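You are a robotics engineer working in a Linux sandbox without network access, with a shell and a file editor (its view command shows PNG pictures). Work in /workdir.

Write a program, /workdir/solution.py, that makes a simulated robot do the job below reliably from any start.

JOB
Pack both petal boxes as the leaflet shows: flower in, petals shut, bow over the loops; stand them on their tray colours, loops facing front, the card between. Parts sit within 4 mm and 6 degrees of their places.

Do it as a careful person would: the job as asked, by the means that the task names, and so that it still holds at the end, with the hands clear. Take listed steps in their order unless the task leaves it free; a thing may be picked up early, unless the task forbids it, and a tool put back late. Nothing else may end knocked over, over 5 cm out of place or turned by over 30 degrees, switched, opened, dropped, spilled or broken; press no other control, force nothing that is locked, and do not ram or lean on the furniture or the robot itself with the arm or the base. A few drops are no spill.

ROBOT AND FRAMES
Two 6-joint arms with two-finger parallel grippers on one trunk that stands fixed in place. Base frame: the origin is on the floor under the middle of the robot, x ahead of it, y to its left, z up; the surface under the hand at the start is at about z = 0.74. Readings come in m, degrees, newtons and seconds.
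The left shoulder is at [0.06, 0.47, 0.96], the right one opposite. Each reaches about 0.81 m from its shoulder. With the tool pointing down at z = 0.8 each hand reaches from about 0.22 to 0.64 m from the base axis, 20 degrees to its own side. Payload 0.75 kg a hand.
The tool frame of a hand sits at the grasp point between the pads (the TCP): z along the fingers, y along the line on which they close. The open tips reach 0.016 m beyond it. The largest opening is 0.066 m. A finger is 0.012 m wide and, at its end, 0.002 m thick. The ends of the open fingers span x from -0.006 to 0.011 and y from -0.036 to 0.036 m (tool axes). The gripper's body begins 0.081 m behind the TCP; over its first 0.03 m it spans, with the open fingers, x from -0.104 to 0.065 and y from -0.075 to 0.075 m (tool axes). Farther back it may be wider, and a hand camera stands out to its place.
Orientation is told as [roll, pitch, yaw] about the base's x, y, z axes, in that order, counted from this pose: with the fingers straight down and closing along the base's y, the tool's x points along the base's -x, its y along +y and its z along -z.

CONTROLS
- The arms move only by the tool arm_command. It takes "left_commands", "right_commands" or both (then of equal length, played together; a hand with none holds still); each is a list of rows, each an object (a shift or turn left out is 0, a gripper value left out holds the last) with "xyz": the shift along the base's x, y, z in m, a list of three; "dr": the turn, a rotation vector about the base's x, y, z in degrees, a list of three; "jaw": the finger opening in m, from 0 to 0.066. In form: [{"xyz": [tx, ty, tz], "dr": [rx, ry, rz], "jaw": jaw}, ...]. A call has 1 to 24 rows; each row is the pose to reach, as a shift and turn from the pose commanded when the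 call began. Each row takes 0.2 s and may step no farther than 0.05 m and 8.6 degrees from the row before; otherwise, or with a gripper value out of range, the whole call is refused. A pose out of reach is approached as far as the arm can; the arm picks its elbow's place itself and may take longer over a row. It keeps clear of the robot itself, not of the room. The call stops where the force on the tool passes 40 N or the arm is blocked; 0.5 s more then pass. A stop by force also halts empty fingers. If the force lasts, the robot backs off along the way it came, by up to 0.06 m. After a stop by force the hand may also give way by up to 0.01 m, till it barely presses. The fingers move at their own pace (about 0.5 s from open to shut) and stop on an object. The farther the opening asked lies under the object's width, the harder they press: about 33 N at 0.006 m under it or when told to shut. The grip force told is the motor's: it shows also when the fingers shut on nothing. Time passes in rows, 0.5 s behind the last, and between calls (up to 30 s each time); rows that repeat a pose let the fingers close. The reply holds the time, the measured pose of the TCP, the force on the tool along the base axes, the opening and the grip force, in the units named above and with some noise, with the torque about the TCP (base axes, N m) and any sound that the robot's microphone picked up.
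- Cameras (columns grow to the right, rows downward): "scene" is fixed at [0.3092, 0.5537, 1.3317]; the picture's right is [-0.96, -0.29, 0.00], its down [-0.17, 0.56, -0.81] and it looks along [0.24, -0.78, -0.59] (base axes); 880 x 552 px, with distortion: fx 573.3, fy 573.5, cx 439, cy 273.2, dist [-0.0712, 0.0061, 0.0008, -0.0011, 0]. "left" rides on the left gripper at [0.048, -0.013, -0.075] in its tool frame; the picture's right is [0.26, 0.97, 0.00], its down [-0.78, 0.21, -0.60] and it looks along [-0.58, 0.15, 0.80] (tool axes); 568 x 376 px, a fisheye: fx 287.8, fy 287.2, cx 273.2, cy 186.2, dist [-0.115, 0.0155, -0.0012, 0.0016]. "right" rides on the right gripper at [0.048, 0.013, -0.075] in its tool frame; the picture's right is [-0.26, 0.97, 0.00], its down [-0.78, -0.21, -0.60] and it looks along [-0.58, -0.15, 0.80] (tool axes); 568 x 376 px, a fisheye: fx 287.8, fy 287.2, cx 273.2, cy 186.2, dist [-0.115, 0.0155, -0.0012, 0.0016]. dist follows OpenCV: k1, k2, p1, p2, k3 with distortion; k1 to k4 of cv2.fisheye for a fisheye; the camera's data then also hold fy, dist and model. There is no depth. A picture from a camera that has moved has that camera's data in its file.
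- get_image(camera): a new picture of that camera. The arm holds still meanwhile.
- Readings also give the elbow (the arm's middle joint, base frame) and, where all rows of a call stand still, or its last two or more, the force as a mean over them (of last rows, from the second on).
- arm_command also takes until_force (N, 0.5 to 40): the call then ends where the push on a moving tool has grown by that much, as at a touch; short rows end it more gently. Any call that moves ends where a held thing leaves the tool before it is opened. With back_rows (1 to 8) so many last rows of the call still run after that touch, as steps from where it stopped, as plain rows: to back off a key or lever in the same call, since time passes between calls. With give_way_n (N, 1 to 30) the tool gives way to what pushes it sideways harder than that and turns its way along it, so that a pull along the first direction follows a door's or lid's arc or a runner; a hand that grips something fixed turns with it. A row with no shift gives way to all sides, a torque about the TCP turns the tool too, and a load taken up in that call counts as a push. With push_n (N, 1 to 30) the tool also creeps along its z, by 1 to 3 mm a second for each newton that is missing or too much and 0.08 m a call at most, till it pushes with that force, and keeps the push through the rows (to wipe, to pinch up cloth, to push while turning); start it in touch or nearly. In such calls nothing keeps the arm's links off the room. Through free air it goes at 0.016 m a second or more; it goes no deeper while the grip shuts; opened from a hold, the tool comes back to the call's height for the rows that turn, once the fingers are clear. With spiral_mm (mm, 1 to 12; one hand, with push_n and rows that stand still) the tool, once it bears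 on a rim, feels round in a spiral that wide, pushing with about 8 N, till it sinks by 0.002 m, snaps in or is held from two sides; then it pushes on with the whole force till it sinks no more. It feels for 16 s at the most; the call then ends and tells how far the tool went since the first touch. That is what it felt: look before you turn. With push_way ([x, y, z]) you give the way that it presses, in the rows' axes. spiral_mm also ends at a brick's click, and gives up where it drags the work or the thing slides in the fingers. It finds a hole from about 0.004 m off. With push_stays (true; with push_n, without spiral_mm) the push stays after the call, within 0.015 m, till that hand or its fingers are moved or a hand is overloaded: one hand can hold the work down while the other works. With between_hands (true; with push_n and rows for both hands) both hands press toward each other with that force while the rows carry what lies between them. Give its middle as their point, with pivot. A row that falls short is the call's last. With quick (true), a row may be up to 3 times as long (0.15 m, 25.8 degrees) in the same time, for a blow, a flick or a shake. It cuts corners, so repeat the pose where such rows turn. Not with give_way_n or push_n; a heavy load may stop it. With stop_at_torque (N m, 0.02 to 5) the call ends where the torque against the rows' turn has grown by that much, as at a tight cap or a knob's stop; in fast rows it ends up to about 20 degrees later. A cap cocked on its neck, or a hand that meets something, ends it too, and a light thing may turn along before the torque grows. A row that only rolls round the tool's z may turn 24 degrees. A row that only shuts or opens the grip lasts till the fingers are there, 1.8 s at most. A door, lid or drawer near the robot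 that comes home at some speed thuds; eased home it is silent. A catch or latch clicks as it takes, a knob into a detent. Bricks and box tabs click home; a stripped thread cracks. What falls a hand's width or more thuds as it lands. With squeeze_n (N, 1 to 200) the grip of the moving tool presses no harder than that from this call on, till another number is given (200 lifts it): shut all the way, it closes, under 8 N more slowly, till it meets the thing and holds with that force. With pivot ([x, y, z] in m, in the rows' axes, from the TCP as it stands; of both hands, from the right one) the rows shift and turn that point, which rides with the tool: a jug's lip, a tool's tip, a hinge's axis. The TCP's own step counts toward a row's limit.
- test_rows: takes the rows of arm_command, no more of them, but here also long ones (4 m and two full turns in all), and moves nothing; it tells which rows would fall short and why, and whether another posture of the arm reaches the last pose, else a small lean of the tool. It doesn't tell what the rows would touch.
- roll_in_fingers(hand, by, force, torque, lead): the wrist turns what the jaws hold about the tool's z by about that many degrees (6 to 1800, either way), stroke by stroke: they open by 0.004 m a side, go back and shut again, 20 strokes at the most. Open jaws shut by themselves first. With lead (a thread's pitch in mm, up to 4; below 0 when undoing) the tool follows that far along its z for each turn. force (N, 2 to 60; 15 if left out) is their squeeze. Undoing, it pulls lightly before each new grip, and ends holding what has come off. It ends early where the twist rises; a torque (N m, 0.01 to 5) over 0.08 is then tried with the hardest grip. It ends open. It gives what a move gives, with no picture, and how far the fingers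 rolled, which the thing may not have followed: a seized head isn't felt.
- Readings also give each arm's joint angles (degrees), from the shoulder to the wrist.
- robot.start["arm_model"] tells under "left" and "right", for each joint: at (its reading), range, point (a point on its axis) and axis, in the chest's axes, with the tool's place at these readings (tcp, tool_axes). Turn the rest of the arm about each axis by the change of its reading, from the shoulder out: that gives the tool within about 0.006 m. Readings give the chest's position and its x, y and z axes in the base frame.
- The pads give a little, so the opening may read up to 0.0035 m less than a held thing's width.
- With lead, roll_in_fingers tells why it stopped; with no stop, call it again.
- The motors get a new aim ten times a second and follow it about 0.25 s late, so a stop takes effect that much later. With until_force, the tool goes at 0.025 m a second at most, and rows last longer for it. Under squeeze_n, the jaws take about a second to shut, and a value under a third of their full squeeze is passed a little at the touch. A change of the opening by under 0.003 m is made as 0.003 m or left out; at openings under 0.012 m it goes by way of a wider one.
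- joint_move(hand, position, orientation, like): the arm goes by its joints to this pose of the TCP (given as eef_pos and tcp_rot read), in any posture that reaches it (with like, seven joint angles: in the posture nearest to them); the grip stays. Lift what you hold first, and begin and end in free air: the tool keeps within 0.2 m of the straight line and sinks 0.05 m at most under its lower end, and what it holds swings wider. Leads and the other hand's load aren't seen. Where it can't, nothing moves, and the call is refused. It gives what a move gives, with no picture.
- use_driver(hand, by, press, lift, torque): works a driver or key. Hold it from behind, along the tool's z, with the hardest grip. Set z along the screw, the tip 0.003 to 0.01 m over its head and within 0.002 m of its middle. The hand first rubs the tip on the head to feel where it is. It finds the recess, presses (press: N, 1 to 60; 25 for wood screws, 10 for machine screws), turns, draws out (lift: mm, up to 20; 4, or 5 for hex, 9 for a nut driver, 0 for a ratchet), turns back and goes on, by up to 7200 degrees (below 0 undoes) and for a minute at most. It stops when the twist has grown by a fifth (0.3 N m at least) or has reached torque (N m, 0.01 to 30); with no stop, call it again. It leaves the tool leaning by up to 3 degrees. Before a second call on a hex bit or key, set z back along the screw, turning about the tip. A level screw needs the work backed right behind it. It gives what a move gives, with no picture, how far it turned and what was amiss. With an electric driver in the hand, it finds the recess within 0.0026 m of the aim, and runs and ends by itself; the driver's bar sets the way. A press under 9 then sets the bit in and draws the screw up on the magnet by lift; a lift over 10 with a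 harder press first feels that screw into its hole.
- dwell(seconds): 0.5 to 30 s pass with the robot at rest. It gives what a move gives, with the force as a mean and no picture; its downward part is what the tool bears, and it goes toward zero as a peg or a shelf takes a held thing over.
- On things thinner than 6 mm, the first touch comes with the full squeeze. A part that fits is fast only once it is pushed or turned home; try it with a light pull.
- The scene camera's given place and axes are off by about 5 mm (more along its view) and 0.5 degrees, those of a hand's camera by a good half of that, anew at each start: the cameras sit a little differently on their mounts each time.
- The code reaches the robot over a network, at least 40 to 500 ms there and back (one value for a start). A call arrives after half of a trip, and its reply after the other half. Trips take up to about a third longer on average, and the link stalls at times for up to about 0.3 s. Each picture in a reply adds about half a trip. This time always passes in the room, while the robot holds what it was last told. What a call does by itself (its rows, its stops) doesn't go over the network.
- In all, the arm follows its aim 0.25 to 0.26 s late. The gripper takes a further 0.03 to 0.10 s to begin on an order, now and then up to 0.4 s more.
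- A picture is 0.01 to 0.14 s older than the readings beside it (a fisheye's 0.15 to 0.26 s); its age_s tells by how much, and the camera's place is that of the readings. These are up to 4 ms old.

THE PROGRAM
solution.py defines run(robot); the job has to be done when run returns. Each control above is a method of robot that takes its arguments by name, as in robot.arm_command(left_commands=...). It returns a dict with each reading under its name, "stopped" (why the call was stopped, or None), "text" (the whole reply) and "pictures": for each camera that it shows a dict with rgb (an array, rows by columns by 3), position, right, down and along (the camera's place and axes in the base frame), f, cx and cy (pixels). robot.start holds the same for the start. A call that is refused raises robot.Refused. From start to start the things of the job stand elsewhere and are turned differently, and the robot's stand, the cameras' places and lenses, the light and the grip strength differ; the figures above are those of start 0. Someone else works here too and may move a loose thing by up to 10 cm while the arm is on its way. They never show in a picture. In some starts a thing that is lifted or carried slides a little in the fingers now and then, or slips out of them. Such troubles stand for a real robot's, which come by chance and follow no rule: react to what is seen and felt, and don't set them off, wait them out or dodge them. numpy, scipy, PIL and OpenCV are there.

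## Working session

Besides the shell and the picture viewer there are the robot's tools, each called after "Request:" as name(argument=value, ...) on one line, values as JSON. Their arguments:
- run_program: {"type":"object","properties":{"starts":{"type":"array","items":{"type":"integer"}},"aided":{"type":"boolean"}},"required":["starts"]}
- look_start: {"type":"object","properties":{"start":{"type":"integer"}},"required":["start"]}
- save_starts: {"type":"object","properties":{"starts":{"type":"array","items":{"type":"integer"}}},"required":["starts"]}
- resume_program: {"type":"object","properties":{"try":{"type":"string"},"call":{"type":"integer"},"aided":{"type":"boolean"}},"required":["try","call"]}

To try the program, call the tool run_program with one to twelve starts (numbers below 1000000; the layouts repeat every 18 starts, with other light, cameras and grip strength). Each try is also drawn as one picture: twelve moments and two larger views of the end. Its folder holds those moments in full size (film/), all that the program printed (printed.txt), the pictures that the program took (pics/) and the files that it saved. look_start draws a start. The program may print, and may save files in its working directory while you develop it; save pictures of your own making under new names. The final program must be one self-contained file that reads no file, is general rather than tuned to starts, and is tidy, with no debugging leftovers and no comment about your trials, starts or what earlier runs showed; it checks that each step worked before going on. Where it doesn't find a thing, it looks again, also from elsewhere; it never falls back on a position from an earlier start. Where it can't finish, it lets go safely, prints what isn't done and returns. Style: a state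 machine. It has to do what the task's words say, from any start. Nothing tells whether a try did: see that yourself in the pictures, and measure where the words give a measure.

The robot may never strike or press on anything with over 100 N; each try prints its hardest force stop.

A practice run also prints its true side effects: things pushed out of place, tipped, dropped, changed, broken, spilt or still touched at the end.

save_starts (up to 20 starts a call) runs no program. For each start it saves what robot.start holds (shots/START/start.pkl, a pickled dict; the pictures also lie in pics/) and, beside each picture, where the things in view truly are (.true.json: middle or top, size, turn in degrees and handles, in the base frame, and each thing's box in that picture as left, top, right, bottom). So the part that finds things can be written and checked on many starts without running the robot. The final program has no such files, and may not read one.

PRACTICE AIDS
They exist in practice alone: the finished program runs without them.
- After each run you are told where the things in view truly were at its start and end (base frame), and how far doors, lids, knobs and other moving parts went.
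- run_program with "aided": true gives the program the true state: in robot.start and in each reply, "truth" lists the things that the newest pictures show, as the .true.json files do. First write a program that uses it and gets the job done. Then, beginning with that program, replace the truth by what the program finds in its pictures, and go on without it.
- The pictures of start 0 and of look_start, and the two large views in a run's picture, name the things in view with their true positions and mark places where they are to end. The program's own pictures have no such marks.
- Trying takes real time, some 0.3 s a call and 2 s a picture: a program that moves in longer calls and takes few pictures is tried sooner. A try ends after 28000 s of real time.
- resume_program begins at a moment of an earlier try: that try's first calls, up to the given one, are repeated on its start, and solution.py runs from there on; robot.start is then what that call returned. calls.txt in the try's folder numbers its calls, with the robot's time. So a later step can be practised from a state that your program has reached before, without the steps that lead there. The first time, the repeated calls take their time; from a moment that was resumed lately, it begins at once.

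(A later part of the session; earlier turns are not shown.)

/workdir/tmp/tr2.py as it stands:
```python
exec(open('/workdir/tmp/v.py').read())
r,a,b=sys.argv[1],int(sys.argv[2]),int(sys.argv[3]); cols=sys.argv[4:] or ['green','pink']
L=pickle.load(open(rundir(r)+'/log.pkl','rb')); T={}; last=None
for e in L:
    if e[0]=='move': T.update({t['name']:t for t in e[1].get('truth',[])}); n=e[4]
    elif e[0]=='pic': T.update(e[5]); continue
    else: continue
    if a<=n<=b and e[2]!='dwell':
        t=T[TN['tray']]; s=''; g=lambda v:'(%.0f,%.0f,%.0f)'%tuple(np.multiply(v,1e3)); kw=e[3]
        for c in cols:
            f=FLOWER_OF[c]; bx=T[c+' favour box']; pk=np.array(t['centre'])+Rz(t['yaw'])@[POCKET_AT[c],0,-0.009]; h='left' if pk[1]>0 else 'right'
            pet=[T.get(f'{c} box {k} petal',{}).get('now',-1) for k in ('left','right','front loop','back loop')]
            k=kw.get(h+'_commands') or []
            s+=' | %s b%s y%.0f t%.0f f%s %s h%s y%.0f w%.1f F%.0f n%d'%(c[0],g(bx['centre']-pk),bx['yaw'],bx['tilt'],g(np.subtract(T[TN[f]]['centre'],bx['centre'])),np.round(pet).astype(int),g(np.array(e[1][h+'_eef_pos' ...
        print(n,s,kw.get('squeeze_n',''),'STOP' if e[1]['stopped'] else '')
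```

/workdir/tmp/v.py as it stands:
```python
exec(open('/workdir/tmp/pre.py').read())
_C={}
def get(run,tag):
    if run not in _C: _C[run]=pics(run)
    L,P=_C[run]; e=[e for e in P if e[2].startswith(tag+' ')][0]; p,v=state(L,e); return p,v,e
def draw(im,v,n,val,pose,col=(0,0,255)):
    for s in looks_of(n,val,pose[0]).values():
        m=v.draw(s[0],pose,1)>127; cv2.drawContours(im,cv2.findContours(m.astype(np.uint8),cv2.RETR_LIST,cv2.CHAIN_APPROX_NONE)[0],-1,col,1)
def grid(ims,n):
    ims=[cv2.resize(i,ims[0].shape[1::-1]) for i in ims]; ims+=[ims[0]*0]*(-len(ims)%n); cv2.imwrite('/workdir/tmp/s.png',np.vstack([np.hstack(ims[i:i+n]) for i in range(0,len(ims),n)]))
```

```bash
cd /workdir; cat src/b_vision.py
```

```text
# ---------------------------------------------------------------- pictures

# Colours as (log red/green, log blue/green), counted from those of the table's wood.
HUES = {"wood": (0, 0), "green": (-0.36, 0.17), "pink": (0.01, 0.39), "green felt": (-0.65, 0), "pink felt": (0.5, 0.57),
        "peony": (0, 0.77), "rose": (-0.12, -0.3), "bow": (-1.0, -0.28), "grey": (-0.18, 0.3), "brass": (0.14, -0.36)}
FRINGE = {"bow": ("green felt",)}       # what a colour turns into where it blurs with the wood
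IN_FRONT = {"box": ("bow", "rose", "peony"), "tray": ("green", "pink", "grey")}      # colours that may hide a kind of thing
HUE_INDEX = {name: i for i, name in enumerate(HUES)}
HAND_CAMERA = {
    "left": (np.array([0.0481, -0.0127, -0.0748]),
             squared([[0.2561, -0.7755, -0.5771], [0.9667, 0.2056, 0.1527], [0, -0.5969, 0.8023]])),
    "right": (np.array([0.0481, 0.0127, -0.0748]),
              squared([[-0.2561, -0.7755, -0.5771], [0.9667, -0.2056, -0.1527], [0, -0.5969, 0.8023]]))}


def sample(image, uv):
    uv = np.clip(uv, -100, 5000).astype(np.float32)
    return cv2.remap(image, uv[..., 0], uv[..., 1], cv2.INTER_LINEAR, borderMode=cv2.BORDER_CONSTANT, borderValue=0)


def solid(mask, size=3):
    """A mask without its specks and thin fringes."""
    return cv2.morphologyEx(mask.astype(np.uint8), cv2.MORPH_OPEN, np.ones((size, size), np.uint8)) > 0


class Lens:
    def __init__(self, picture):
        self.fisheye = picture["model"] == "fisheye"
        self.f = np.array([picture["f"], picture["fy"]])
        self.centre = np.array([picture["cx"], picture["cy"]])
        self.dist = picture["dist"]
        height, width = picture["rgb"].shape[:2]
        self.grid = self.rays(np.stack(np.meshgrid(np.arange(width), np.arange(height)), -1)).astype(np.float32)

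    def _spread(self, t):
        d, t2 = self.dist, t * t
        return 1 + t2 * (d[0] + t2 * (d[1] + t2 * (d[2] + t2 * d[3])))

    def _warp(self, x, y):
        d, r2 = self.dist, x * x + y * y
        k = 1 + r2 * (d[0] + r2 * (d[1] + r2 * d[4]))
        return np.stack([x * k + 2 * d[2] * x * y + d[3] * (r2 + 2 * x * x),
                         y * k + d[2] * (r2 + 2 * y * y) + 2 * d[3] * x * y], -1)

    def project(self, points, pose):
        X = (points - pose[0]) @ pose[1]
        if self.fisheye:
            r = np.hypot(X[..., 0], X[..., 1]) + 1e-12
            t = np.arctan2(r, X[..., 2])
            return X[..., :2] * (t * self._spread(t) / r)[..., None] * self.f + self.centre
        flat = np.clip(X[..., :2] / np.maximum(X[..., 2:], 1e-3), -1.5, 1.5)
        return self._warp(flat[..., 0], flat[..., 1]) * self.f + self.centre

    def rays(self, uv):
        seen = (np.asarray(uv, float) - self.centre) / self.f
        if self.fisheye:
            t = bent = np.linalg.norm(seen, axis=-1, keepdims=True) + 1e-12
            for _ in range(12):
                t = bent / self._spread(t)
            return np.concatenate([seen / bent * np.sin(t), np.cos(t)], -1)
        flat = seen
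        for _ in range(8):
            flat = flat + seen - self._warp(flat[..., 0], flat[..., 1])
        rays = np.concatenate([flat, np.ones_like(flat[..., :1])], -1)
        return rays / np.linalg.norm(rays, axis=-1, keepdims=True)


def on_level(pose, rays, z=TABLE):
    """Where the rays of a camera meet a level plane."""
    d = rays @ pose[1].T
    return pose[0] + d * ((z - pose[0][2]) / np.minimum(d[..., 2], -1e-3))[..., None]


class View:
    """A picture whose pixels are sorted by colour."""

    def __init__(self, camera, picture, lens, arm=None, wood=None):
        self.camera, self.lens = camera, lens
        self.q, self.width = (arm.q, arm.width) if arm else (None, None)
        self.told = np.array(picture["position"]), squared(np.transpose([picture[k] for k in ("right", "down", "along")]))
        self.rgb = cv2.GaussianBlur(picture["rgb"].astype(np.float32), (0, 0), 0.7)
        log = np.log(self.rgb + 4)
        colour = np.stack([log[..., 0] - log[..., 1], log[..., 2] - log[..., 1], log[..., 1]], -1)
        X, few = on_level(self.told, lens.grid[::4, ::4]), colour[::4, ::4]
        table = ((X[..., 0] > 0.22) & (X[..., 0] < 0.68) & (np.abs(X[..., 1]) < 0.6) & (few[..., 2] > 4)
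                 & (few[..., 0] > 0.08) & (few[..., 1] < -0.24) & (few[..., 1] > -0.55))
        self.wood = np.median(few[table], 0) if table.sum() > 300 or wood is None else wood
        self.hue, self.light = colour[..., :2] - self.wood[:2], colour[..., 2] - self.wood[2]
        glare = (self.rgb > 248).astype(np.float32)     # an overexposed channel gives only a bound
        miss, bias = self.hue[:, :, None] - np.float32(list(HUES.values())), glare[..., 1:2] - glare[..., ::2]
        self.kind = (np.where(miss * bias[:, :, None] > 0, 0.25 * miss, miss) ** 2).sum(-1).argmin(-1)
        self.dark = solid((self.light < -0.62) & self.shows("grey", "pink", "green")
                          | (self.light < -1.2) & ~self.shows("bow", "peony") | (self.light < -2))
        self.in_hand = False        # whether places are told in the hand's own frame, with z up along the fingers

    def shows(self, *names):
        return np.isin(self.kind, [HUE_INDEX[name] for name in names])

    def hide_fingers(self, pose):
        """The fingers mirror the wood's colour."""
        image = np.zeros(self.dark.shape, np.uint8)
        for side in (-1, 1):
            corners = self.lens.project((FINGER + [0, self.width / 2, 0]) * [1, side, 1], pose)
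            cv2.fillConvexPoly(image, cv2.convexHull(np.round(corners).astype(np.int32)), 1)
        self.dark |= (image > 0) & self.shows("wood", "brass")

    def grooves(self):
        return cv2.morphologyEx(self.light.astype(np.float32), cv2.MORPH_BLACKHAT, np.ones((13, 13), np.uint8)) > 0.55

    def mask(self, *names):
        return self.grooves() if names == ("slot",) else self.shows(*names) & ~self.dark

    def refine(self, points, normals):
        """Move edge points to where the colour is halfway between its two sides."""
        colours = sample(self.rgb, points[:, None] + normals[:, None] * np.linspace(-2.5, 2.5, 11)[:, None])
        change = colours[:, :1] - colours[:, -1:]
        share = np.clip(((colours - colours[:, -1:]) * change).sum(-1) / ((change * change).sum(-1) + 1e-6), 0, 1)
        return points + normals * ((share[:, 1:] + share[:, :-1]).sum(1) / 4 - 2.5)[:, None]

    def normals(self, points, tangents, pose):
        uv = self.lens.project(points, pose)
        along = self.lens.project(points + 0.01 * tangents, pose) - uv
        return uv, along[:, ::-1] * [1, -1] / (np.linalg.norm(along, axis=1, keepdims=True) + 1e-12)

    def draw(self, quads, pose, zoom=1):
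        image = np.zeros(np.multiply(self.dark.shape, zoom), np.uint8)
        for quad in np.round((self.lens.project(quads, pose) * zoom + (zoom - 1) / 2) * 8).astype(np.int32):
            cv2.fillConvexPoly(image, quad, 255, 8, 3)
        return image

    def match(self, shape, pose, mask, reach, hidden, lowest):
        """Pair the outline of a shape, above the lowest height, with edges of the mask up to reach pixels away.

        Gives the indices of the shape's points, the edge points, the normals, the number of points in sight
        and the number of points on the outline.
        """
        quads, points, tangents = shape
        uv, n = self.normals(points, tangents, pose)
        filled = sample(self.draw(quads, pose, 2), (uv[:, None] + n[:, None] * np.array([-2.2, -0.9, 0.9, 2.2])[:, None]) * 2 + 0.5) > 128
        outward, inward = (filled == [1, 1, 0, 0]).all(1), (filled == [0, 0, 1, 1]).all(1)
        n[inward] *= -1
        index = np.nonzero((outward | inward) & (points[:, 2] > lowest))[0]
        if not len(index):
            return index, uv[:0], n[:0], 0, 0
        uv, n, k = uv[index], n[index], np.arange(-reach - 3, reach + 4.0)
        line = uv[:, None] + n[:, None] * k[:, None]
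        inside = sample(mask.astype(np.float32), line)
        clear = sample((~hidden).astype(np.float32), line)
        span = len(k) - 6
        clear = np.min([clear[:, i:i + span] for i in range(7)], 0) > 0.7
        step = clear * sum(inside[:, i:i + span] - inside[:, i + 4:i + 4 + span] for i in range(3)) / 3
        best = (step - 0.3 * np.abs(k[3:-3]) / reach).argmax(1)
        good = step[np.arange(len(best)), best] > 0.6
        edge = self.refine(uv + n * k[3:-3][best][:, None], n)
        return index[good], edge[good], n[good], int((good | clear[:, reach]).sum()), len(index)


# ---------------------------------------------------------------- shapes: (quads, edge points, their tangents)

def strip(a, b, across=0):
    """The surface between two polylines."""
    a, b = np.asarray(a, float), np.asarray(b, float)
    points = [(a[:-1] + a[1:]) / 2, (b[:-1] + b[1:]) / 2] + [a + (b - a) * (i + 0.5) / across for i in range(across)]
    tangents = [a[1:] - a[:-1], b[1:] - b[:-1]] + [b - a] * across
    return np.stack([a[:-1], a[1:], b[1:], b[:-1]], 1), np.vstack(points), np.vstack(tangents)


def joined(shapes):
    return tuple(np.concatenate(part) for part in zip(*shapes))


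def placed(shape, p, R):
    return shape[0] @ R.T + p, shape[1] @ R.T + p, shape[2] @ R.T


def outline(corners, per_side):
    corners = np.asarray(corners, float)
    t = np.linspace(0, len(corners), len(corners) * per_side + 1)
    return np.stack([np.interp(t, np.arange(len(corners) + 1), np.append(c, c[0])) for c in corners.T], 1)


def rectangle(half_x, half_y, z, per_side=6):
    return outline([[half_x, half_y, z], [-half_x, half_y, z], [-half_x, -half_y, z], [half_x, -half_y, z]], per_side)


def panel(corners, per_side=10):
    ring = outline(corners, per_side)
    return np.array([corners], float), (ring[1:] + ring[:-1]) / 2, ring[1:] - ring[:-1]


def block(half_x, half_y, low, high, per_side=10):
    a, b = rectangle(half_x, half_y, low, per_side), rectangle(half_x, half_y, high, per_side)
    uprights = strip(a[::per_side], b[::per_side], per_side // 2)
    return np.vstack([uprights[0], b[None, :-1:per_side]]), *joined([uprights, strip(a, b)])[1:]


CIRCLE = np.array([[np.cos(t), np.sin(t), 0] for t in np.linspace(0, 2 * np.pi, 25)])


def round_shape(*profile):
    """A solid of revolution from (radius, height) in mm."""
    rings = [(CIRCLE * radius + UP * z) / 1000 for radius, z in profile]
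    return joined([strip(a, b) for a, b in zip(rings, rings[1:])])


def petal_edge(height, knots, inward, half_width):
    """The edge of a shut petal from its profile in mm; x runs inward from the crease and z up."""
    t = np.linspace(0, 1, 17)
    return np.c_[CubicSpline(knots, inward)(t), PchipInterpolator(knots, half_width)(t), t * height] / 1000


CREASE, FLAT = np.array([0.028, 0, 0.0007]), 72.0      # FLAT: the petals' angle in an unfolded box
SIDE_EDGE = petal_edge(51.8, [0, 0.15, 0.3, 0.45, 0.6, 0.75, 0.88, 0.96, 1], [0, 0, 0.3, 1, 2.6, 5.5, 9.9, 14, 16.7],
                       [26.6, 26.1, 25.7, 24.8, 23.3, 20.1, 15.4, 9.7, 5.5])
LOOP_EDGE = petal_edge(62.9, [0, 0.15, 0.3, 0.45, 0.6, 0.75, 0.88, 1], [0, -0.8, -0.5, 0.8, 4, 10, 18.4, 28.9],
                       [26.5, 26.5, 26.1, 24.7, 21.5, 16, 9.6, 4])
CARDBOARD = 0.2, 0.55       # what a petal's thickness hides of its angle: across the box from the camera, and on its side
RING = np.array([0.0265, 0, 0.0701])
SIDE_PETAL = strip(SIDE_EDGE, SIDE_EDGE * [1, -1, 1], 5)
LOOP_PETAL = joined([strip(LOOP_EDGE, LOOP_EDGE * [1, -1, 1], 5),
                     strip(RING + CIRCLE[:, ::-1] * 0.0139, RING + CIRCLE[:, ::-1] * 0.0073)])
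BOX_FLOOR = (rectangle(0.028, 0.028, 0.0007, 1)[None, :4], np.zeros((0, 3)), np.zeros((0, 3)))


def petal_frame(k, angle):
    """Origin and axes of a petal in its box; petals 0 and 2, on the box's x, carry the loops."""
    return Rz(90 * k) @ CREASE, Rz(90 * k) @ Ry(angle) @ np.diag([-1.0, 1, 1])


def box_shape(angles):
    return joined([placed(SIDE_PETAL if k % 2 else LOOP_PETAL, *petal_frame(k, angles[k])) for k in range(4)] + [BOX_FLOOR])


def bow_shape():
    """The bow's collar runs along its y."""
    parts = [block(0.00825, 0.0205, 0, 0.012, 6)]
    out = (1 - CIRCLE[::2, :1]) / 2
    rise = UP * (0.0065 + 0.0058 * CIRCLE[::2, 1:2] * (0.55 + 0.75 * out))
    near, far = (np.array(a) + out * (np.array(b) - a) + rise
                 for a, b in (([0.009, 0.002, 0], [0.0265, 0.009, 0]), ([0.0055, 0.008, 0], [0.0195, 0.0205, 0])))
    parts += [strip(near * [i, j, 1], far * [i, j, 1], 3) for i in (-1, 1) for j in (-1, 1)]
    knots = [strip(CIRCLE[::3] * 0.0038 + [x, 0, 0.006], np.tile([x, 0, 0.006], (9, 1))) for x in (-0.008, 0.008)]
    return placed(joined(parts + knots), 0, 1.02 * np.eye(3))      # blur makes it look a little larger


def card_shape(sunk):
    """As much of the card as stands above this height."""
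    corners = np.array([[0.035, 0, sunk], [0.035, 0, 0.05], [-0.035, 0, 0.05], [-0.035, 0, sunk], [0.035, 0, sunk]])
    front, back = corners + [0, 0.0005, 0], corners - [0, 0.0005, 0]
    return joined([panel(front[:4], 24), panel(back[:4], 24), strip(front, back)])


def hollow(x, half, floor, rim, eye):
    """As much of the floor of a hollow in the tray as shows from the eye."""
    eye, half = eye - [x, 0, 0], np.array(half)
    seen = eye[:2] + (np.array([-half, half]) - eye[:2]) * (eye[2] - floor) / (eye[2] - rim)
    (x0, y0), (x1, y1) = np.clip(seen, -half, half)
    return panel([[x + a, b, floor] for a, b in ((x0, y0), (x1, y0), (x1, y1), (x0, y1))])


POCKET_AT = {"green": -0.09, "pink": 0.09}      # along the tray's x
POCKET_HALF, POCKET_FLOOR, POCKET_RIM, TRAY_TOP = 0.0297, 0.006, 0.0165, 0.018
TRAY_HALF = 0.1325, 0.041
TRAY, HOLDER = block(*TRAY_HALF, 0, TRAY_TOP), block(0.05, 0.03, 0, 0.02)
SLOT = panel([[0.036 * i, 0.0015 * j, POCKET_RIM] for i, j in ((1, 1), (-1, 1), (-1, -1), (1, -1))])
BOW = bow_shape()
FLOWERS = {"rose": round_shape((10, 1), (16, 7), (18.6, 15), (17, 23), (10, 29), (0, 30)),
           "peony": round_shape((12.3, 1), (18, 7), (16.4, 13), (9.2, 19), (0, 21.5))}

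ROUGH = {"flower": 0.0015}      # by how much a kind of thing differs from its shape


def frame(values):
    """Place and axes of a thing; its values begin with x, y, z, yaw and its lean about the base's x and y."""
    return values[:3], turn([values[4], values[5], 0]) @ Rz(values[3])


def values_of(p, R):
    axis = np.cross(UP, R[:, 2])
    lean = axis / (np.linalg.norm(axis) + 1e-12) * np.degrees(np.arccos(np.clip(R[2, 2], -1, 1)))
    return np.r_[p, heading(turn(-lean) @ R[:, 0]), lean[:2]]


def kind_of(name):
    return "flower" if name in FLOWERS else name.split()[-1]


def sees_slot(tray, eye):
    p, R = frame(tray)
    return np.linalg.norm(eye - p) < 0.26 and abs((eye - p) @ R[:, 1]) < 0.4 * (eye - p)[2]


def looks_of(name, values, eye):
    """The coloured parts of a thing, as {colour: shape}.

    A box's further values are its petals' angles; the card's is the depth to which it is sunk in a slot.
    """
    kind, (p, R) = kind_of(name), frame(values)
< truncated lines 299-444 >
...e fits the picture at its best shift (0 to 1), and that shift in pixels."""
    image = view.draw(quads, pose)
    x, y, width, height = cv2.boundingRect(image)
    if width * height == 0:
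        return 0, np.zeros(2)
    rim, reach = 2 + max(width, height) // 25, 3 + max(width, height) // 3
    inside = np.pad(image[y:y + height, x:x + width] > 0, rim).astype(np.float32)
    around = cv2.dilate(inside, np.ones((2 * rim + 1,) * 2, np.uint8)) - inside
    margin = rim + reach
    window = np.pad(worth, margin)[y:y + height + 2 * margin, x:x + width + 2 * margin]
    _, best, _, at = cv2.minMaxLoc(cv2.matchTemplate(window, inside / inside.sum() - around / around.sum(), cv2.TM_CCORR))
    return best / 2, np.array(at) - reach


def search_tray(view, pose, values):
    ends = [[p for p, area in blobs(view, pose, colour + " felt", TABLE + 0.01)
             if 0.2 < area / max(1, np.count_nonzero(view.draw(rectangle(0.03, 0.03, 0, 1)[None, :4] + p, pose))) < 1.3]
            for colour in POCKET_AT]
    return [np.r_[(a + b)[:2] / 2, values[2], heading(b - a), values[4:]]
            for a in ends[0] for b in ends[1] if abs(np.linalg.norm(b - a) - 0.18) < 0.025]


def search(view, pose, name, values):
    """Values at which a thing that lies like this, but elsewhere, would fit the picture; the best first."""
    kind = kind_of(name)
    if kind == "tray":
        return search_tray(view, pose, values)
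    (colour, shape), = looks_of(name, np.r_[0, 0, values[2], 0, values[4:]], pose[0]).items()
    level = shape[0][..., 2].mean()
    covered = view.dark | view.mask(*IN_FRONT.get(kind, ("green", "pink")))
    worth = np.where(view.mask(colour), 1, np.where(covered, 0, -1)).astype(np.float32)
    found = []
    for p, area in blobs(view, pose, colour, level):
        p = p * [1, 1, 0]
        size = [np.count_nonzero(view.draw(placed(shape, p, Rz(a))[0], pose)) for a in (0, 60, 120)]
        if not 0.12 * min(size) < area < 1.6 * max(size):
            continue
        for yaws in [[values[3]]] if kind == "flower" else [range(0, 90, 6), range(90, 180, 6)]:
            at = p
            for _ in range(2):
                score, shift, yaw = max(((*overlay(view, pose, placed(shape, at, Rz(a))[0], worth), a) for a in yaws),
                                        key=lambda trial: trial[0])
                at = on_level(pose, view.lens.rays(view.lens.project(at + UP * level, pose) + shift), level) * [1, 1, 0]
                yaws = [yaw] if kind == "flower" else range(yaw - 8, yaw + 9, 2)
            if score > 0.42 and on_work_area(at):
                found.append((score, np.r_[at[:2], values[2], values[3] + wrap(yaw - values[3], 180), values[4:]]))
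    return [values for _, values in sorted(found, key=lambda item: -item[0])]


# ---------------------------------------------------------------- what is known of the arms and the things

Fit = namedtuple("Fit", "x P fitting in_sight surprise")


class World:
    """A Kalman filter over the cameras' and joints' errors and the things' places, fed with outlines."""

    WOBBLE = [0.0005] * 3 + [0.12] * 3     # what a hand's pose differs by from picture to picture
    BEND = [0.2, 0.25, 0.25, 0.4, 0.4, 0.4]      # what its joints' errors differ by from posture to posture

    def __init__(self):
        self.at, self.x, self.P, self.view = {}, np.zeros(0), np.zeros((0, 0)), None
        self.put("scene", np.zeros(6), [0.005] * 3 + [0.5] * 3)
        for hand in SIDE:
            self.put(hand, np.zeros(6), [0.8, 0.7, 0.7, 1.8, 1.8, 1.8])
            self.put(hand + " mount", np.zeros(6), [0.003] * 3 + [0.3] * 3)
            self.new_posture(hand)

    def __getitem__(self, name):
        return self.x[self.at[name]].copy()

    def put(self, name, value, spread):
        if name not in self.at:
            self.at[name] = np.arange(len(value)) + len(self.x)
            self.x, self.P = np.pad(self.x, (0, len(value))), np.pad(self.P, (0, len(value)))
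        i = self.at[name]
        self.x[i] = value
        self.P[i], self.P[:, i] = 0, 0
        self.P[i, i] = np.square(spread)

    def loosen(self, name, spread):
        i = self.at[name][:len(spread)]
        self.P[i, i] += np.square(spread)

    def spread(self, name):
        return np.sqrt(np.diag(self.P)[self.at[name]])

    def new_posture(self, hand):
        self.put(hand + " bend", np.zeros(6), self.BEND)

    def offset(self, hand, x=None):
        x = self.x if x is None else x
        return x[self.at[hand]] + x[self.at[hand + " bend"]]

    def camera(self, view, x=None):
        if view is not self.view:
            self.put("wobble", np.zeros(6), self.WOBBLE)
            self.view = view
        x = self.x if x is None else x
        if view.camera == "scene":
            error = x[self.at["scene"]]
            return view.told[0] + error[:3], turn(error[3:]) @ view.told[1]
        at, axes = mounted(view.camera, x[self.at[view.camera + " mount"]])
        if view.in_hand:
            return DOWN @ at, DOWN @ axes
        p, R = forward(view.camera, view.q + self.offset(view.camera, x))
        wobble = x[self.at["wobble"]]
        p, R = p + wobble[:3], turn(wobble[3:]) @ R
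        return p + R @ at, R @ axes

    def fit(self, view, name, start, reaches):
        """Fit a thing to a view, beginning at the values start.

        Gives the state and covariance that follow, the share of the outline that fits, the share of it that
        is in sight, and the surprise (a chi-square) at the change.
        """
        self.camera(view)
        hand = view.camera
        lens = np.concatenate([self.at[key] for key in ([hand] if hand == "scene" else
                                                        ["wobble", hand, hand + " bend", hand + " mount"])])
        own = self.at[name]
        index = np.concatenate([lens, own])
        scale = np.sqrt(np.diag(self.P))[index]
        prior = np.linalg.inv(self.P[np.ix_(index, index)] / np.outer(scale, scale) + 1e-9 * np.eye(len(index)))
        kind = kind_of(name)
        hidden = (view.dark & ~view.grooves() if kind == "tray" else view.dark) | solid(view.mask(*IN_FRONT.get(kind, ())), 4)
        lowest = start[2] + 0.014 if kind == "box" and start[6:].mean() < 40 else -np.inf      # its foot is hidden or in shade
        x = self.x.copy()
        x[own] = start
        pixel = np.linalg.norm(self.camera(view)[0] - start[:3] - UP * 0.02) / view.lens.f[0]
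        rough = ROUGH.get(kind, 0) / pixel
        for reach in np.maximum(reaches, int(2.5 * rough)):
            pose = self.camera(view, x)
            shapes = looks_of(name, x[own], pose[0])
            pairs = {colour: view.match(shape, pose, view.mask(colour, *FRINGE.get(colour, ())), reach, hidden, lowest)
                     for colour, shape in shapes.items() if colour != "slot" or sees_slot(x[own], pose[0])}
            shares = {colour: pair[3] / max(pair[4], 1) for colour, pair in pairs.items()}
            pairs = {colour: pair for colour, pair in pairs.items() if shares[colour] >= 0.6 * max(shares.values())}
            edges, normals = (np.vstack([pair[k] for pair in pairs.values()]) for k in (1, 2))

            def misses(shapes, pose):
                points = np.vstack([shapes[colour][1][pair[0]] for colour, pair in pairs.items()])
                return ((view.lens.project(points, pose) - edges) * normals).sum(1)
            r, J = misses(shapes, pose), np.zeros((len(edges), len(index)))
            for column, i in enumerate(index):
                nudged = x.copy()
                nudged[i] += 1e-3 * scale[column]
                J[:, column] = ((misses(shapes, self.camera(view, nudged)) if column < len(lens) else
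                                 misses(looks_of(name, nudged[own], pose[0]), pose)) - r) / 1e-3
            now, step, soft = (x - self.x)[index] / scale, np.zeros(len(index)), max(0.6, reach / 6, rough)
            for _ in range(5):
                w = 1 / (9 * (soft ** 2 + (r + J @ step) ** 2))
                information = (J.T * w) @ J + prior
                step = -np.linalg.solve(information, (J.T * w) @ r + prior @ now)
            x[index] += step * scale
        change = (x - self.x)[index] / scale
        gain = (self.P[:, index] / scale) @ prior
        P = self.P - gain @ (np.linalg.inv(prior) - np.linalg.inv(information)) @ gain.T
        close = np.abs(r) < (max(2.5, 0.0015 / pixel, 2 * rough) if kind in ("flower", "bow", "card") else max(1.5, 0.0007 / pixel))
        return Fit(self.x + gain @ change, (P + P.T) / 2, close.sum() / max(sum(pair[3] for pair in pairs.values()), 12),
                   max(shares.values()), float(change @ prior @ change))


BOWS = ("first bow", "second bow")
THINGS = ("green box", "pink box", "tray", *BOWS, "rose", "peony", "card")


def lying(name, fallen=False):
    """The values of a thing as it is laid out, and how far they may differ where only a search has placed it.

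    A thing that has fallen may lie on or against another.
    """
    kind = kind_of(name)
    more = {"box": [FLAT] * 4, "card": [0.012]}.get(kind, [])
    height, lean, petals = (0.012, 0.2 if kind == "flower" else 8, 6) if fallen else (0.0003, 0.2, 1.5)
    return (np.r_[0, 0, TABLE + 0.008 * (kind == "card"), 0, 0, 0, more],
            np.r_[0.03, 0.03, height, 0.1 if kind == "flower" else 10, lean, lean, [petals if kind == "box" else 0.0003] * len(more)])


class Eyes:
    """Takes pictures and keeps the world's picture of the things and the arms up to date."""

    def __init__(self, robot, arms):
        self.robot, self.arms, self.world = robot, arms, World()
        self.lenses, self.wood = {}, {}
        self.sightings = dict.fromkeys(THINGS, 0)       # 0: the thing's place is not known
        self.loose = set(THINGS)                        # the things that have not been put in their places
        self.fallen = set()
        self.uncalibrated = set(SIDE)
        for name in THINGS:
            self.world.put(name, *lying(name))

    def view(self, camera, picture=None):
        if picture is None:
            if camera in SIDE:
                self.arms.rest()
            picture = self.robot.get_image(camera=camera)["pictures"][camera]
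        if camera not in self.lenses:
            self.lenses[camera] = Lens(picture)
        view = View(camera, picture, self.lenses[camera], self.arms.arm.get(camera), self.wood.get(camera))
        self.wood[camera] = view.wood
        if camera in self.uncalibrated and view.width > OPEN - 0.002:
            self.calibrate(view)
        if camera in SIDE:
            view.hide_fingers(mounted(camera, self.world[camera + " mount"]))
        return view

    def calibrate(self, view):
        mount, support = find_mount(view)
        if support >= 35:
            self.world.put(view.camera + " mount", mount, [0.0005] * 3 + [0.15] * 3)
            self.uncalibrated.discard(view.camera)

    def lose(self, name):
        """Have a thing sought anew."""
        self.sightings[name] = 0
        if name not in self.loose:
            self.loose.add(name)
            self.fallen.add(name)

    def new_posture(self, hand):
        self.world.new_posture(hand)
        self.arms[hand].offset = self.world.offset(hand)

    def accept(self, name, fit):
        self.world.x, self.world.P = fit.x, fit.P
        self.sightings[name] += 1
        for hand in SIDE:
            self.arms[hand].offset = self.world.offset(hand)
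        return True

    def follow(self, view, name, fitting=0.6):
        """Refine the place of a thing that is about where it is thought to be; gives whether it shows there."""
        world = self.world
        world.loosen(name, [0.0004, 0.0004, 0.0001, 3 if kind_of(name) == "bow" else 0.2] + [0, 0] + [0.5] * 4 * (kind_of(name) == "box"))
        fit = world.fit(view, name, world[name], self.reaches(view, name))
        return fit.fitting > fitting and fit.in_sight > 0.25 and fit.surprise < 60 and self.accept(name, fit)

    def reaches(self, view, name):
        """How many pixels away to seek a thing's edges, round by round."""
        first = np.clip(0.011 * view.lens.f[0] / np.linalg.norm(view.told[0] - self.world[name][:3]), 10, 26)
        return [int(reach) for reach in np.geomspace(first, 3, 4 + int(first > 14))] + [3]

    def attempt(self, view, name, values, spread, reaches):
        """Fit a thing that is taken to be about here, whatever was known of it."""
        world = self.world
        world.camera(view)
        before = world.x.copy(), world.P.copy()
        world.put(name, values, spread)
        fit = world.fit(view, name, values, reaches)
        world.x, world.P = before
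        return fit

    def choose(self, view, name, guesses, spread, reaches):
        """Fit a thing from each of several guesses and keep the best; gives whether it shows."""
        best = max((self.attempt(view, name, np.array(guess), np.array(spread), reaches) for guess in guesses),
                   key=lambda fit: (fit.fitting - 0.5) * fit.in_sight)
        return best.fitting > 0.55 and best.in_sight > 0.3 and self.accept(name, best)

    def candidates(self, view, name, values):
        """Where a search puts a thing; it does not stray far, and one bow is not taken for the other."""
        world, known, pose = self.world, self.sightings[name], self.world.camera(view)
        twins = [world[other] for other in BOWS if name in BOWS and other != name and self.sightings[other]]

        def apart(a, b):
            a, b = a[:3] - pose[0], b[:3] - pose[0]
            return np.linalg.norm(a - b * a[2] / b[2])
        for start in search(view, pose, name, values)[:4]:
            away = apart(start, world[name]) if known else 0.04
            if (away < 0.15 and all(apart(start, twin) > min(away, 0.04) for twin in twins)
                    and (name in self.loose or abs(start[3] - values[3]) < 35)):
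                yield start

    def sight(self, view, name):
        """Look for a thing, also away from its known place; gives whether it shows."""
        world, loose = self.world, name in self.loose
        if self.sightings[name] and self.follow(view, name, 0.75 if loose else 0.6):
            return True
        values, spread = lying(name, name in self.fallen)
        values[3] = world[name][3]
        if not loose:
            values, spread = world[name], np.maximum(spread, world.spread(name))
        fits = []
        for start in list(self.candidates(view, name, values)):
            fit = world.fit(view, name, start, (5, 4, 3, 3)) if self.sightings[name] else None
            if fit is None or fit.surprise > 40 or fit.fitting < 0.7:
                fit = self.attempt(view, name, start, spread, (5, 4, 3, 3) if loose and name not in self.fallen else self.reaches(view, name))
            fits.append(fit)
        fits = [fit for fit in fits if fit.fitting > 0.6 and fit.in_sight > 0.45]
        return bool(fits) and self.accept(name, max(fits, key=lambda fit: fit.fitting))
```

```bash
cd /workdir; cat src/a_core.py; ls runs | tail -12; ls runs/061_start141 runs/061_start141/film | head -40
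```

```text
from collections import Counter, namedtuple
from enum import Enum

import cv2
import numpy as np
from scipy.interpolate import CubicSpline, PchipInterpolator
from scipy.spatial import cKDTree

# Lengths are in m and angles in degrees unless a name or a comment says otherwise.
TABLE = 0.74
UP = np.array([0.0, 0.0, 1.0])
SIDE = {"left": -1, "right": 1}
OTHER = {"left": "right", "right": "left"}
OPEN = 0.066


class Trouble(Exception):
    """A step did not come out as it should."""


# ---------------------------------------------------------------- geometry

def turn(vector):
    return cv2.Rodrigues(np.radians(np.asarray(vector, float)))[0]


def turn_of(R):
    sine = np.array([R[2, 1] - R[1, 2], R[0, 2] - R[2, 0], R[1, 0] - R[0, 1]]) / 2
    size, cosine = np.linalg.norm(sine), (np.trace(R) - 1) / 2
    if size < 1e-7:
        return np.degrees(cv2.Rodrigues(R)[0].ravel())
    return sine / size * np.degrees(np.arctan2(size, cosine))


def Rz(angle):
    c, s = np.cos(np.radians(angle)), np.sin(np.radians(angle))
    return np.array([[c, -s, 0], [s, c, 0], [0, 0, 1]])


def Ry(angle):
    c, s = np.cos(np.radians(angle)), np.sin(np.radians(angle))
    return np.array([[c, 0, s], [0, 1, 0], [-s, 0, c]])


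def wrap(angle, period=360):
    return (angle + period / 2) % period - period / 2


def heading(vector):
    return np.degrees(np.arctan2(vector[1], vector[0]))


def squared(M):
    u, _, v = np.linalg.svd(M)
    return u @ v


DOWN = np.diag([-1.0, 1.0, -1.0])


def from_rpy(rpy):
    return Rz(rpy[2]) @ Ry(rpy[1]) @ turn([rpy[0], 0, 0]) @ DOWN


def to_rpy(R):
    M = R @ DOWN
    return np.degrees([np.arctan2(M[2, 1], M[2, 2]), -np.arcsin(np.clip(M[2, 0], -1, 1)),
                       np.arctan2(M[1, 0], M[0, 0])])


def pointing(toward, tilt, roll=0.0):
    """Tool axes with the fingers leaning by tilt toward a heading; at roll 0 the camera is underneath."""
    return Rz(toward) @ Ry(-tilt) @ Rz(roll) @ DOWN


# ---------------------------------------------------------------- the arms

UPPER_ARM, ELBOW_BEND, FOREARM, HAND = 0.3059, 11.31, 0.3, 0.2
JOINT_LOW = np.array([-170, -100, 22, -170, -102, -172])
JOINT_HIGH = np.array([170, 68, 172, 170, 122, 172])
TIP = np.array([0.0037, 0.0, 0.016])    # middle of the fingers' ends, tool frame


def shoulder(hand):
    return np.array([0.06, -0.47 * SIDE[hand], 0.96])


def links(hand, q):
    """Elbow, wrist and the tool's axes."""
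    s = SIDE[hand]
    base = Rz(s * q[0])
    fore = base @ Ry(q[1] + q[2])
    elbow = shoulder(hand) + UPPER_ARM * (base @ Ry(q[1] + ELBOW_BEND))[:, 2]
    return elbow, elbow + FOREARM * fore[:, 2], fore @ Rz(s * q[3]) @ Ry(q[4]) @ Rz(s * q[5])


def forward(hand, q):
    _, wrist, R = links(hand, q)
    return wrist + HAND * R[:, 2], R


def postures(hand, p, R):
    """The joint angles, for both ways of the wrist, that put the tool at this pose."""
    s = SIDE[hand]
    w = p - HAND * R[:, 2] - shoulder(hand)
    d = np.linalg.norm(w)
    if not 0.05 < d < UPPER_ARM + FOREARM:
        return []
    bend = np.degrees(np.arccos((d * d - UPPER_ARM ** 2 - FOREARM ** 2) / (2 * UPPER_ARM * FOREARM)))
    lean = np.degrees(np.arccos(w[2] / d) - np.arccos((d * d + UPPER_ARM ** 2 - FOREARM ** 2) / (2 * UPPER_ARM * d)))
    M = (Rz(heading(w)) @ Ry(lean + bend)).T @ R
    a, b, c = heading(M[:, 2]), np.degrees(np.arccos(np.clip(M[2, 2], -1, 1))), heading([-M[2, 0], M[2, 1]])
    arm = [s * heading(w), lean - ELBOW_BEND, bend + ELBOW_BEND]
    return [np.array(arm + [s * a, b, s * c]), np.array(arm + [wrap(s * a + 180), -b, wrap(s * c + 180)])]


def nearest_posture(hand, p, R, near):
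    found = [near + wrap(q - near) for q in postures(hand, p, R)]
    return min(found, key=lambda q: np.abs(q - near).sum()) if found else None


def within_limits(q):
    return q is not None and bool(np.all(q > JOINT_LOW) and np.all(q < JOINT_HIGH))


def between(start, end, step, angle_step):
    """Poses along a straight line, without the first."""
    spin = turn_of(end[1] @ start[1].T)
    n = max(1, int(np.ceil(max(np.linalg.norm(end[0] - start[0]) / step, np.linalg.norm(spin) / angle_step))))
    return [(start[0] + (end[0] - start[0]) * i / n, turn(spin * i / n) @ start[1]) for i in range(1, n + 1)]


class Arm:
    """One arm, with a model of its joints' sag and friction that learns from every free move."""

    def __init__(self, hand, reading):
        self.hand = hand
        self.offset = np.zeros(6)          # true joint angles less the readings
        self.learnt = np.zeros((2, 6))     # extra lag of each joint, going down and going up
        self.read(reading)
        self.command = self.read_pose

    def read(self, reading):
        hand = self.hand
        self.read_pose = np.array(reading[hand + "_eef_pos"]), from_rpy(reading[hand + "_tcp_rot"])
        told = np.delete(reading[hand + "_joint angles"], 2)
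        q = nearest_posture(hand, *self.read_pose, told)
        self.q = q if q is not None and np.abs(q - told).max() < 0.5 else told
        self.width = reading[hand + "_gripper_width"]
        self.force = np.array(reading[hand + "_wrist_force"])

    @property
    def pose(self):
        return forward(self.hand, self.q + self.offset)

    def lag(self, q, way):
        """How far each joint stays from its command while it moves in this way (-1 to 1)."""
        s = SIDE[self.hand]
        elbow, wrist, R = links(self.hand, q)
        out, fore = Rz(s * q[0])[:, 0], (wrist - elbow) / FOREARM
        at_elbow = out @ (0.39 * fore + 0.09 * R[:, 2])
        at_shoulder = at_elbow + 2 * out @ (elbow - shoulder(self.hand))
        weight = np.cross(R[:, 2], -UP)
        pitch_axis = R @ Rz(-s * q[5])[:, 1]
        sag = np.array([0, 1.48 * at_shoulder, 1.27 * at_elbow, 0.65 * s * fore @ weight, 0.3 * pitch_axis @ weight, 0])
        friction = np.array([0.16, 0.17 + 0.87 * abs(at_shoulder), 0.48, 0.17, 0.2, 0.18])
        idle = np.array([0, -0.18, 0, 0, 0, 0]) * (1 - way * way)
        return sag + idle - friction * way + self.learnt[0] * (1 - way) / 2 + self.learnt[1] * (1 + way) / 2

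    def joint_path(self, poses, q=None):
        """True joint angles along the poses, or None where the arm cannot follow them."""
        q = self.q + self.offset if q is None else q
        path = []
        for p, R in poses:
            nxt = nearest_posture(self.hand, p, R, q)
            if not within_limits(nxt) or np.abs(nxt - q).max() > 35:
                return None
            path.append(nxt)
            q = nxt
        return path

    def commands(self, path):
        """The poses to command so that the joints run along the path, and the way in which each ends."""
        last, way, out = self.q, np.zeros(6), []
        for true in path:
            q = true - self.offset
            if np.abs(q - last).max() > 1e-6:
                way = np.tanh((q - last) / 0.04)
            out.append(forward(self.hand, q - self.lag(q, way)))
            last = q
        return out, way

    def learn(self, goal, way):
        miss = self.q + self.offset - goal
        if np.abs(miss).max() < 2.5:
            for side, moved in enumerate((way < -0.7, way > 0.7)):
                self.learnt[side] += 0.35 * np.clip(miss, -0.6, 0.6) * moved


class Arms:
    """Moves both arms by true poses."""

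    def __init__(self, robot):
        self.robot = robot
        self.arm = {hand: Arm(hand, robot.start) for hand in SIDE}

    def __getitem__(self, hand):
        return self.arm[hand]

    def take(self, reply):
        for arm in self.arm.values():
            arm.read(reply)
        return reply

    def send(self, rows, **options):
        """Command rows of (position, axes, jaw) for each hand; gives the reason for a stop, or None."""
        count = max(len(r) for r in rows.values())
        for first in range(0, count, 24):
            call, ends = {}, {}
            for hand, poses in rows.items():
                piece = (poses + poses[-1:] * count)[first:min(first + 24, count)]
                p0, R0 = self[hand].command
                call[hand + "_commands"] = [
                    {"xyz": (p - p0).tolist(), "dr": turn_of(R @ R0.T).tolist(), **({} if jaw is None else {"jaw": float(jaw)})}
                    for p, R, jaw in piece]
                ends[hand] = piece[-1][:2]
            reply = self.take(self.robot.arm_command(**call, **options))
            stop = reply["stopped"] or next((key for key in reply if "out of reach" in key), None)
            for hand in rows:
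                self[hand].command = self[hand].read_pose if stop else ends[hand]
            if stop:
                return stop
        return None

    def play(self, plans, free=True, **options):
        """Run rows of (true joint angles, jaw) for each hand; gives the reason for a stop, or None."""
        rows, ways = {}, {}
        for hand, plan in plans.items():
            poses, ways[hand] = self[hand].commands([q for q, _ in plan])
            rows[hand], last = [], self[hand].command
            for pose, (_, jaw) in zip(poses, plan):
                rows[hand] += [(*piece, jaw) for piece in between(last, pose, 0.048, 8.3)]
                last = pose
        stop = self.send(rows, **options)
        if free and not stop:
            for hand, plan in plans.items():
                self[hand].learn(plan[-1][0], ways[hand])
        return stop

    def roll(self, angles):
        """Turn the command of the last joint by these angles for each hand, so that the other joints stay as they are."""
        rows = {}
        for hand in angles:
            p, R = self[hand].command
            rows[hand] = [(p, R @ Rz(SIDE[hand] * angle), None) for angle in angles[hand]]
        self.send(rows)

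    def shift(self, shifts):
        """Shift each hand's command."""
        self.send({hand: [(self[hand].command[0] + shift, self[hand].command[1], None)] for hand, shift in shifts.items()})

    def relax(self):
        """Command both arms to stay just where they are."""
        self.play({hand: [(arm.q + arm.offset, None)] * 2 for hand, arm in self.arm.items()}, free=False)

    def plan(self, hand, waypoints, step=0.03, angle_step=7.5):
        """Rows along straight lines through waypoints (position, axes) or (position, axes, jaw)."""
        poses, jaws, last = [], [], self[hand].pose
        for point in waypoints:
            line = between(last, point[:2], step, angle_step)
            poses += line
            jaws += [point[2] if len(point) > 2 else None] * len(line)
            last = point[:2]
        path = self[hand].joint_path(poses)
        if path is None:
            raise Trouble(f"the {hand} arm cannot follow a path")
        return list(zip(path, jaws))

    def settle(self, goals, within=0.0008, tries=3):
        """Correct small misses of the poses {hand: (position, axes)}."""
        for _ in range(tries):
            off = {hand: goal for hand, goal in goals.items() if np.linalg.norm(self[hand].pose[0] - goal[0]) > within}
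            if not off:
                return
            self.play({hand: self.plan(hand, [goal]) * 2 for hand, goal in off.items()})

    def jaws(self, hands, width, rows=1, **options):
        self.take(self.robot.arm_command(**{hand + "_commands": [{"jaw": float(width)}] * rows for hand in hands}, **options))

    def jaw(self, hand, width, rows=1, **options):
        self.jaws([hand], width, rows, **options)
        return self[hand].width

    def rest(self):
        """A hand's picture is older than the readings, so the arm has to have been still for a while."""
        self.take(self.robot.dwell(seconds=0.5))

    def jump(self, hand, q):
        """Go by the joints to these true angles."""
        arm = self[hand]
        told = q - arm.offset
        p, R = forward(hand, told)
        reply = self.take(self.robot.joint_move(hand=hand, position=p.tolist(), orientation=to_rpy(R).tolist(),
                                                like=np.insert(told, 2, 0.0).tolist()))
        arm.command = arm.read_pose if reply["stopped"] else (p, R)
        return reply["stopped"]


058_start125
059_start126
059_start127
059_start128
059_start129
059_start135
059_start136
059_start137
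059_start139
059_start141
060_start141
061_start141
runs/061_start141:
calls.txt
film
film.png
log.pkl
miss.pkl
notes.txt
pics
printed.txt
s352.pkl
s362.pkl
s363.pkl
s381.pkl
s389.pkl
s390.pkl
s403.pkl
s410.pkl
s411.pkl
s424.pkl
s431.pkl
s432.pkl
s459.pkl
s469.pkl
solution.py

runs/061_start141/film:
00_524s.png
01_552s.png
02_581s.png
03_581s.png
04_612s.png
05_628s.png
06_669s.png
07_706s.png
08_710s.png
09_748s.png
10_773s.png
11_773s.png
```

```bash
cd /workdir; grep -n "!!\|stopped" runs/059_start141/notes.txt | cut -c1-260; grep -l "left the tool\|slipped out" runs/0[3-5]*/notes.txt | while read f; do echo $f $(grep -h "^!!" $f | grep "left the tool\|slipped" | cut -c1-60 | tr '\n' ';'); done; ls runs | grep -c "^0[45]"
```

```text
84:  call 359 stopped stopped in row 8 (right hand): the held thing left the tool; the commanded pose is now the measured one {'stopped in row 8 (right hand)': 'the held thing left the tool; the commanded pose is now the measured one'}
85:!! STAND: a move was stopped: stopped in row 8 (right hand): the held thing left the tool; the commanded pose is now the measured one
95:  call 384 stopped stopped in row 5 (right hand): the held thing left the tool; the commanded pose is now the measured one {'stopped in row 5 (right hand)': 'the held thing left the tool; the commanded pose is now the measured one'}
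96:!! STAND: a move was stopped: stopped in row 5 (right hand): the held thing left the tool; the commanded pose is now the measured one
106:  call 402 stopped stopped in row 11 (left hand): the force on the tool changed by as much as was asked; the commanded pose now lies on the row's line, as far along as the tool got {'stopped in row 11 (left hand)': "the force on the tool changed by as much
107:!! STAND: a move was stopped: stopped in row 11 (left hand): the force on the tool changed by as much as was asked; the commanded pose now lies on the row's line, as far along as the tool got
117:  call 418 stopped stopped in row 11 (left hand): the force on the tool changed by as much as was asked; the commanded pose now lies on the row's line, as far along as the tool got {'stopped in row 11 (left hand)': "the force on the tool changed by as much
118:!! STAND: a move was stopped: stopped in row 11 (left hand): the force on the tool changed by as much as was asked; the commanded pose now lies on the row's line, as far along as the tool got
128:  call 434 stopped stopped in row 10 (left hand): the force on the tool changed by as much as was asked; the commanded pose now lies on the row's line, as far along as the tool got {'stopped in row 10 (left hand)': "the force on the tool changed by as much
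129:!! STAND: a move was stopped: stopped in row 10 (left hand): the force on the tool changed by as much as was asked; the commanded pose now lies on the row's line, as far along as the tool got
runs/042_start109/notes.txt !! CLEAR: the pink box has slipped out of the fingers;
runs/043_start108/notes.txt !! BOW: a move was stopped: stopped in row 9 (right hand): t;
runs/050_start118/notes.txt !! BOW: a move was stopped: stopped in row 8 (left hand): th;!! RECOVER: the first bow has slipped out of the fingers;
runs/050_start120/notes.txt !! FLOWER: a move was stopped: stopped in row 4 (right hand);
runs/052_start112/notes.txt !! FLOWER: a move was stopped: stopped in row 6 (right hand);
runs/059_start141/notes.txt !! STAND: a move was stopped: stopped in row 8 (right hand):;!! STAND: a move was stopped: stopped in row 5 (right hand):;
53
```

```bash
cd /workdir; python3 tmp/tr2.py 59:141 344 362 green | cut -c1-200;  python3 tmp/tr2.py 59:141 344 362 pink | cut -c1-200
```

```text
345  | g b(1,0,6) y91 t0 f(-1,0,16) [7 4 0 0] h(-3,-1,40) y90 w66.1 F1 n2  
346  | g b(1,0,6) y91 t0 f(-1,0,16) [7 4 0 0] h(-2,-2,41) y90 w66.1 F2 n2  
347  | g b(1,0,6) y91 t0 f(-1,0,16) [7 4 0 0] h(-3,-2,41) y90 w66.1 F-2 n2  
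348  | g b(1,0,6) y91 t0 f(-1,0,16) [7 4 0 0] h(-3,-2,41) y90 w66.1 F-2 n2  
349  | g b(1,0,6) y91 t0 f(-1,0,16) [7 4 0 0] h(-3,-2,41) y90 w66.1 F-0 n2  
350  | g b(-0,0,7) y91 t0 f(0,0,15) [0 0 0 0] h(-2,-2,41) y90 w54.0 F0 n1 3 
351  | g b(-1,0,27) y-2 t0 f(0,1,15) [0 0 0 0] h(1,-6,62) y-4 w54.0 F2 n18  
354  | g b(-1,0,32) y-2 t1 f(0,0,15) [0 0 0 0] h(1,-6,66) y-4 w54.0 F-5 n1  
355  | g b(-2,0,25) y-2 t1 f(1,0,15) [0 0 0 0] h(0,-6,59) y-3 w54.0 F2 n2  
356  | g b(-1,1,25) y-2 t1 f(0,0,15) [0 0 0 0] h(1,-5,59) y-4 w54.0 F-4 n2  
357  | g b(-1,0,25) y-2 t1 f(0,0,16) [0 0 0 0] h(1,-6,60) y-3 w54.0 F-5 n2  
358  | g b(-0,-1,6) y-2 t0 f(0,1,16) [0 0 0 0] h(1,-6,41) y-3 w54.0 F4 n8  
359  | g b(-0,0,6) y-2 t0 f(0,0,16) [0 0 0 0] h(1,-6,40) y-3 w54.0 F1 n0  STOP
360  | g b(-0,0,6) y-2 t0 f(0,0,16) [0 0 0 0] h(2,-6,41) y-3 w54.0 F-1 n0  
361  | g b(-0,-1,7) y-2 t0 f(0,1,15) [0 0 0 0] h(2,-7,41) y-3 w54.0 F-0 n0  
362  | g b(-0,-1,7) y-2 t0 f(0,1,15) [0 0 0 0] h(2,-7,41) y-3 w54.0 F-1 n0 200 
345  | p b(0,-0,6) y-96 t0 f(-1,0,11) [5 7 0 0] h(-0,-11,42) y-97 w66.1 F0 n2  
346  | p b(0,-0,6) y-96 t0 f(-1,0,11) [5 7 0 0] h(-0,-11,42) y-97 w66.1 F1 n2  
347  | p b(0,-0,6) y-96 t0 f(-1,0,11) [5 7 0 0] h(1,-10,43) y-96 w66.1 F0 n2  
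348  | p b(0,-0,6) y-96 t0 f(-1,0,11) [5 7 0 0] h(1,-10,43) y-96 w66.1 F1 n0  
349  | p b(0,-0,6) y-96 t0 f(-1,0,11) [5 7 0 0] h(1,-10,44) y-96 w66.1 F-1 n2  
350  | p b(0,-0,7) y-96 t0 f(-1,0,10) [0 0 0 0] h(1,-10,44) y-96 w54.0 F0 n1 3 
351  | p b(0,-0,7) y-96 t0 f(0,0,10) [0 0 0 0] h(1,-10,44) y-96 w54.0 F0 n0  
354  | p b(0,-0,7) y-96 t0 f(0,0,10) [0 0 0 0] h(1,-10,44) y-96 w54.0 F-0 n0  
355  | p b(0,-0,7) y-96 t0 f(0,0,10) [0 0 0 0] h(1,-10,44) y-96 w54.0 F0 n0  
356  | p b(0,-0,7) y-96 t0 f(0,0,10) [0 0 0 0] h(2,-10,44) y-96 w54.0 F0 n0  
357  | p b(0,1,7) y-96 t0 f(0,-1,10) [0 0 0 0] h(2,-10,44) y-96 w54.0 F1 n0  
358  | p b(0,1,7) y-96 t0 f(0,0,11) [0 0 0 0] h(2,-10,44) y-96 w54.0 F-0 n0  
359  | p b(1,1,6) y-90 t0 f(0,0,11) [0 0 0 0] h(3,-8,66) y-82 w41.8 F1 n18  STOP
360  | p b(1,1,6) y-90 t0 f(0,0,11) [ 4 14  0  0] h(4,-7,66) y-82 w65.7 F-1 n1  
361  | p b(1,1,6) y-90 t0 f(0,0,11) [ 4 17  0  0] h(7,-4,106) y-82 w65.7 F-4 n3  
362  | p b(1,1,6) y-90 t0 f(0,0,11) [ 4 17  0  0] h(5,-4,163) y-82 w65.7 F-4 n3 200 
```

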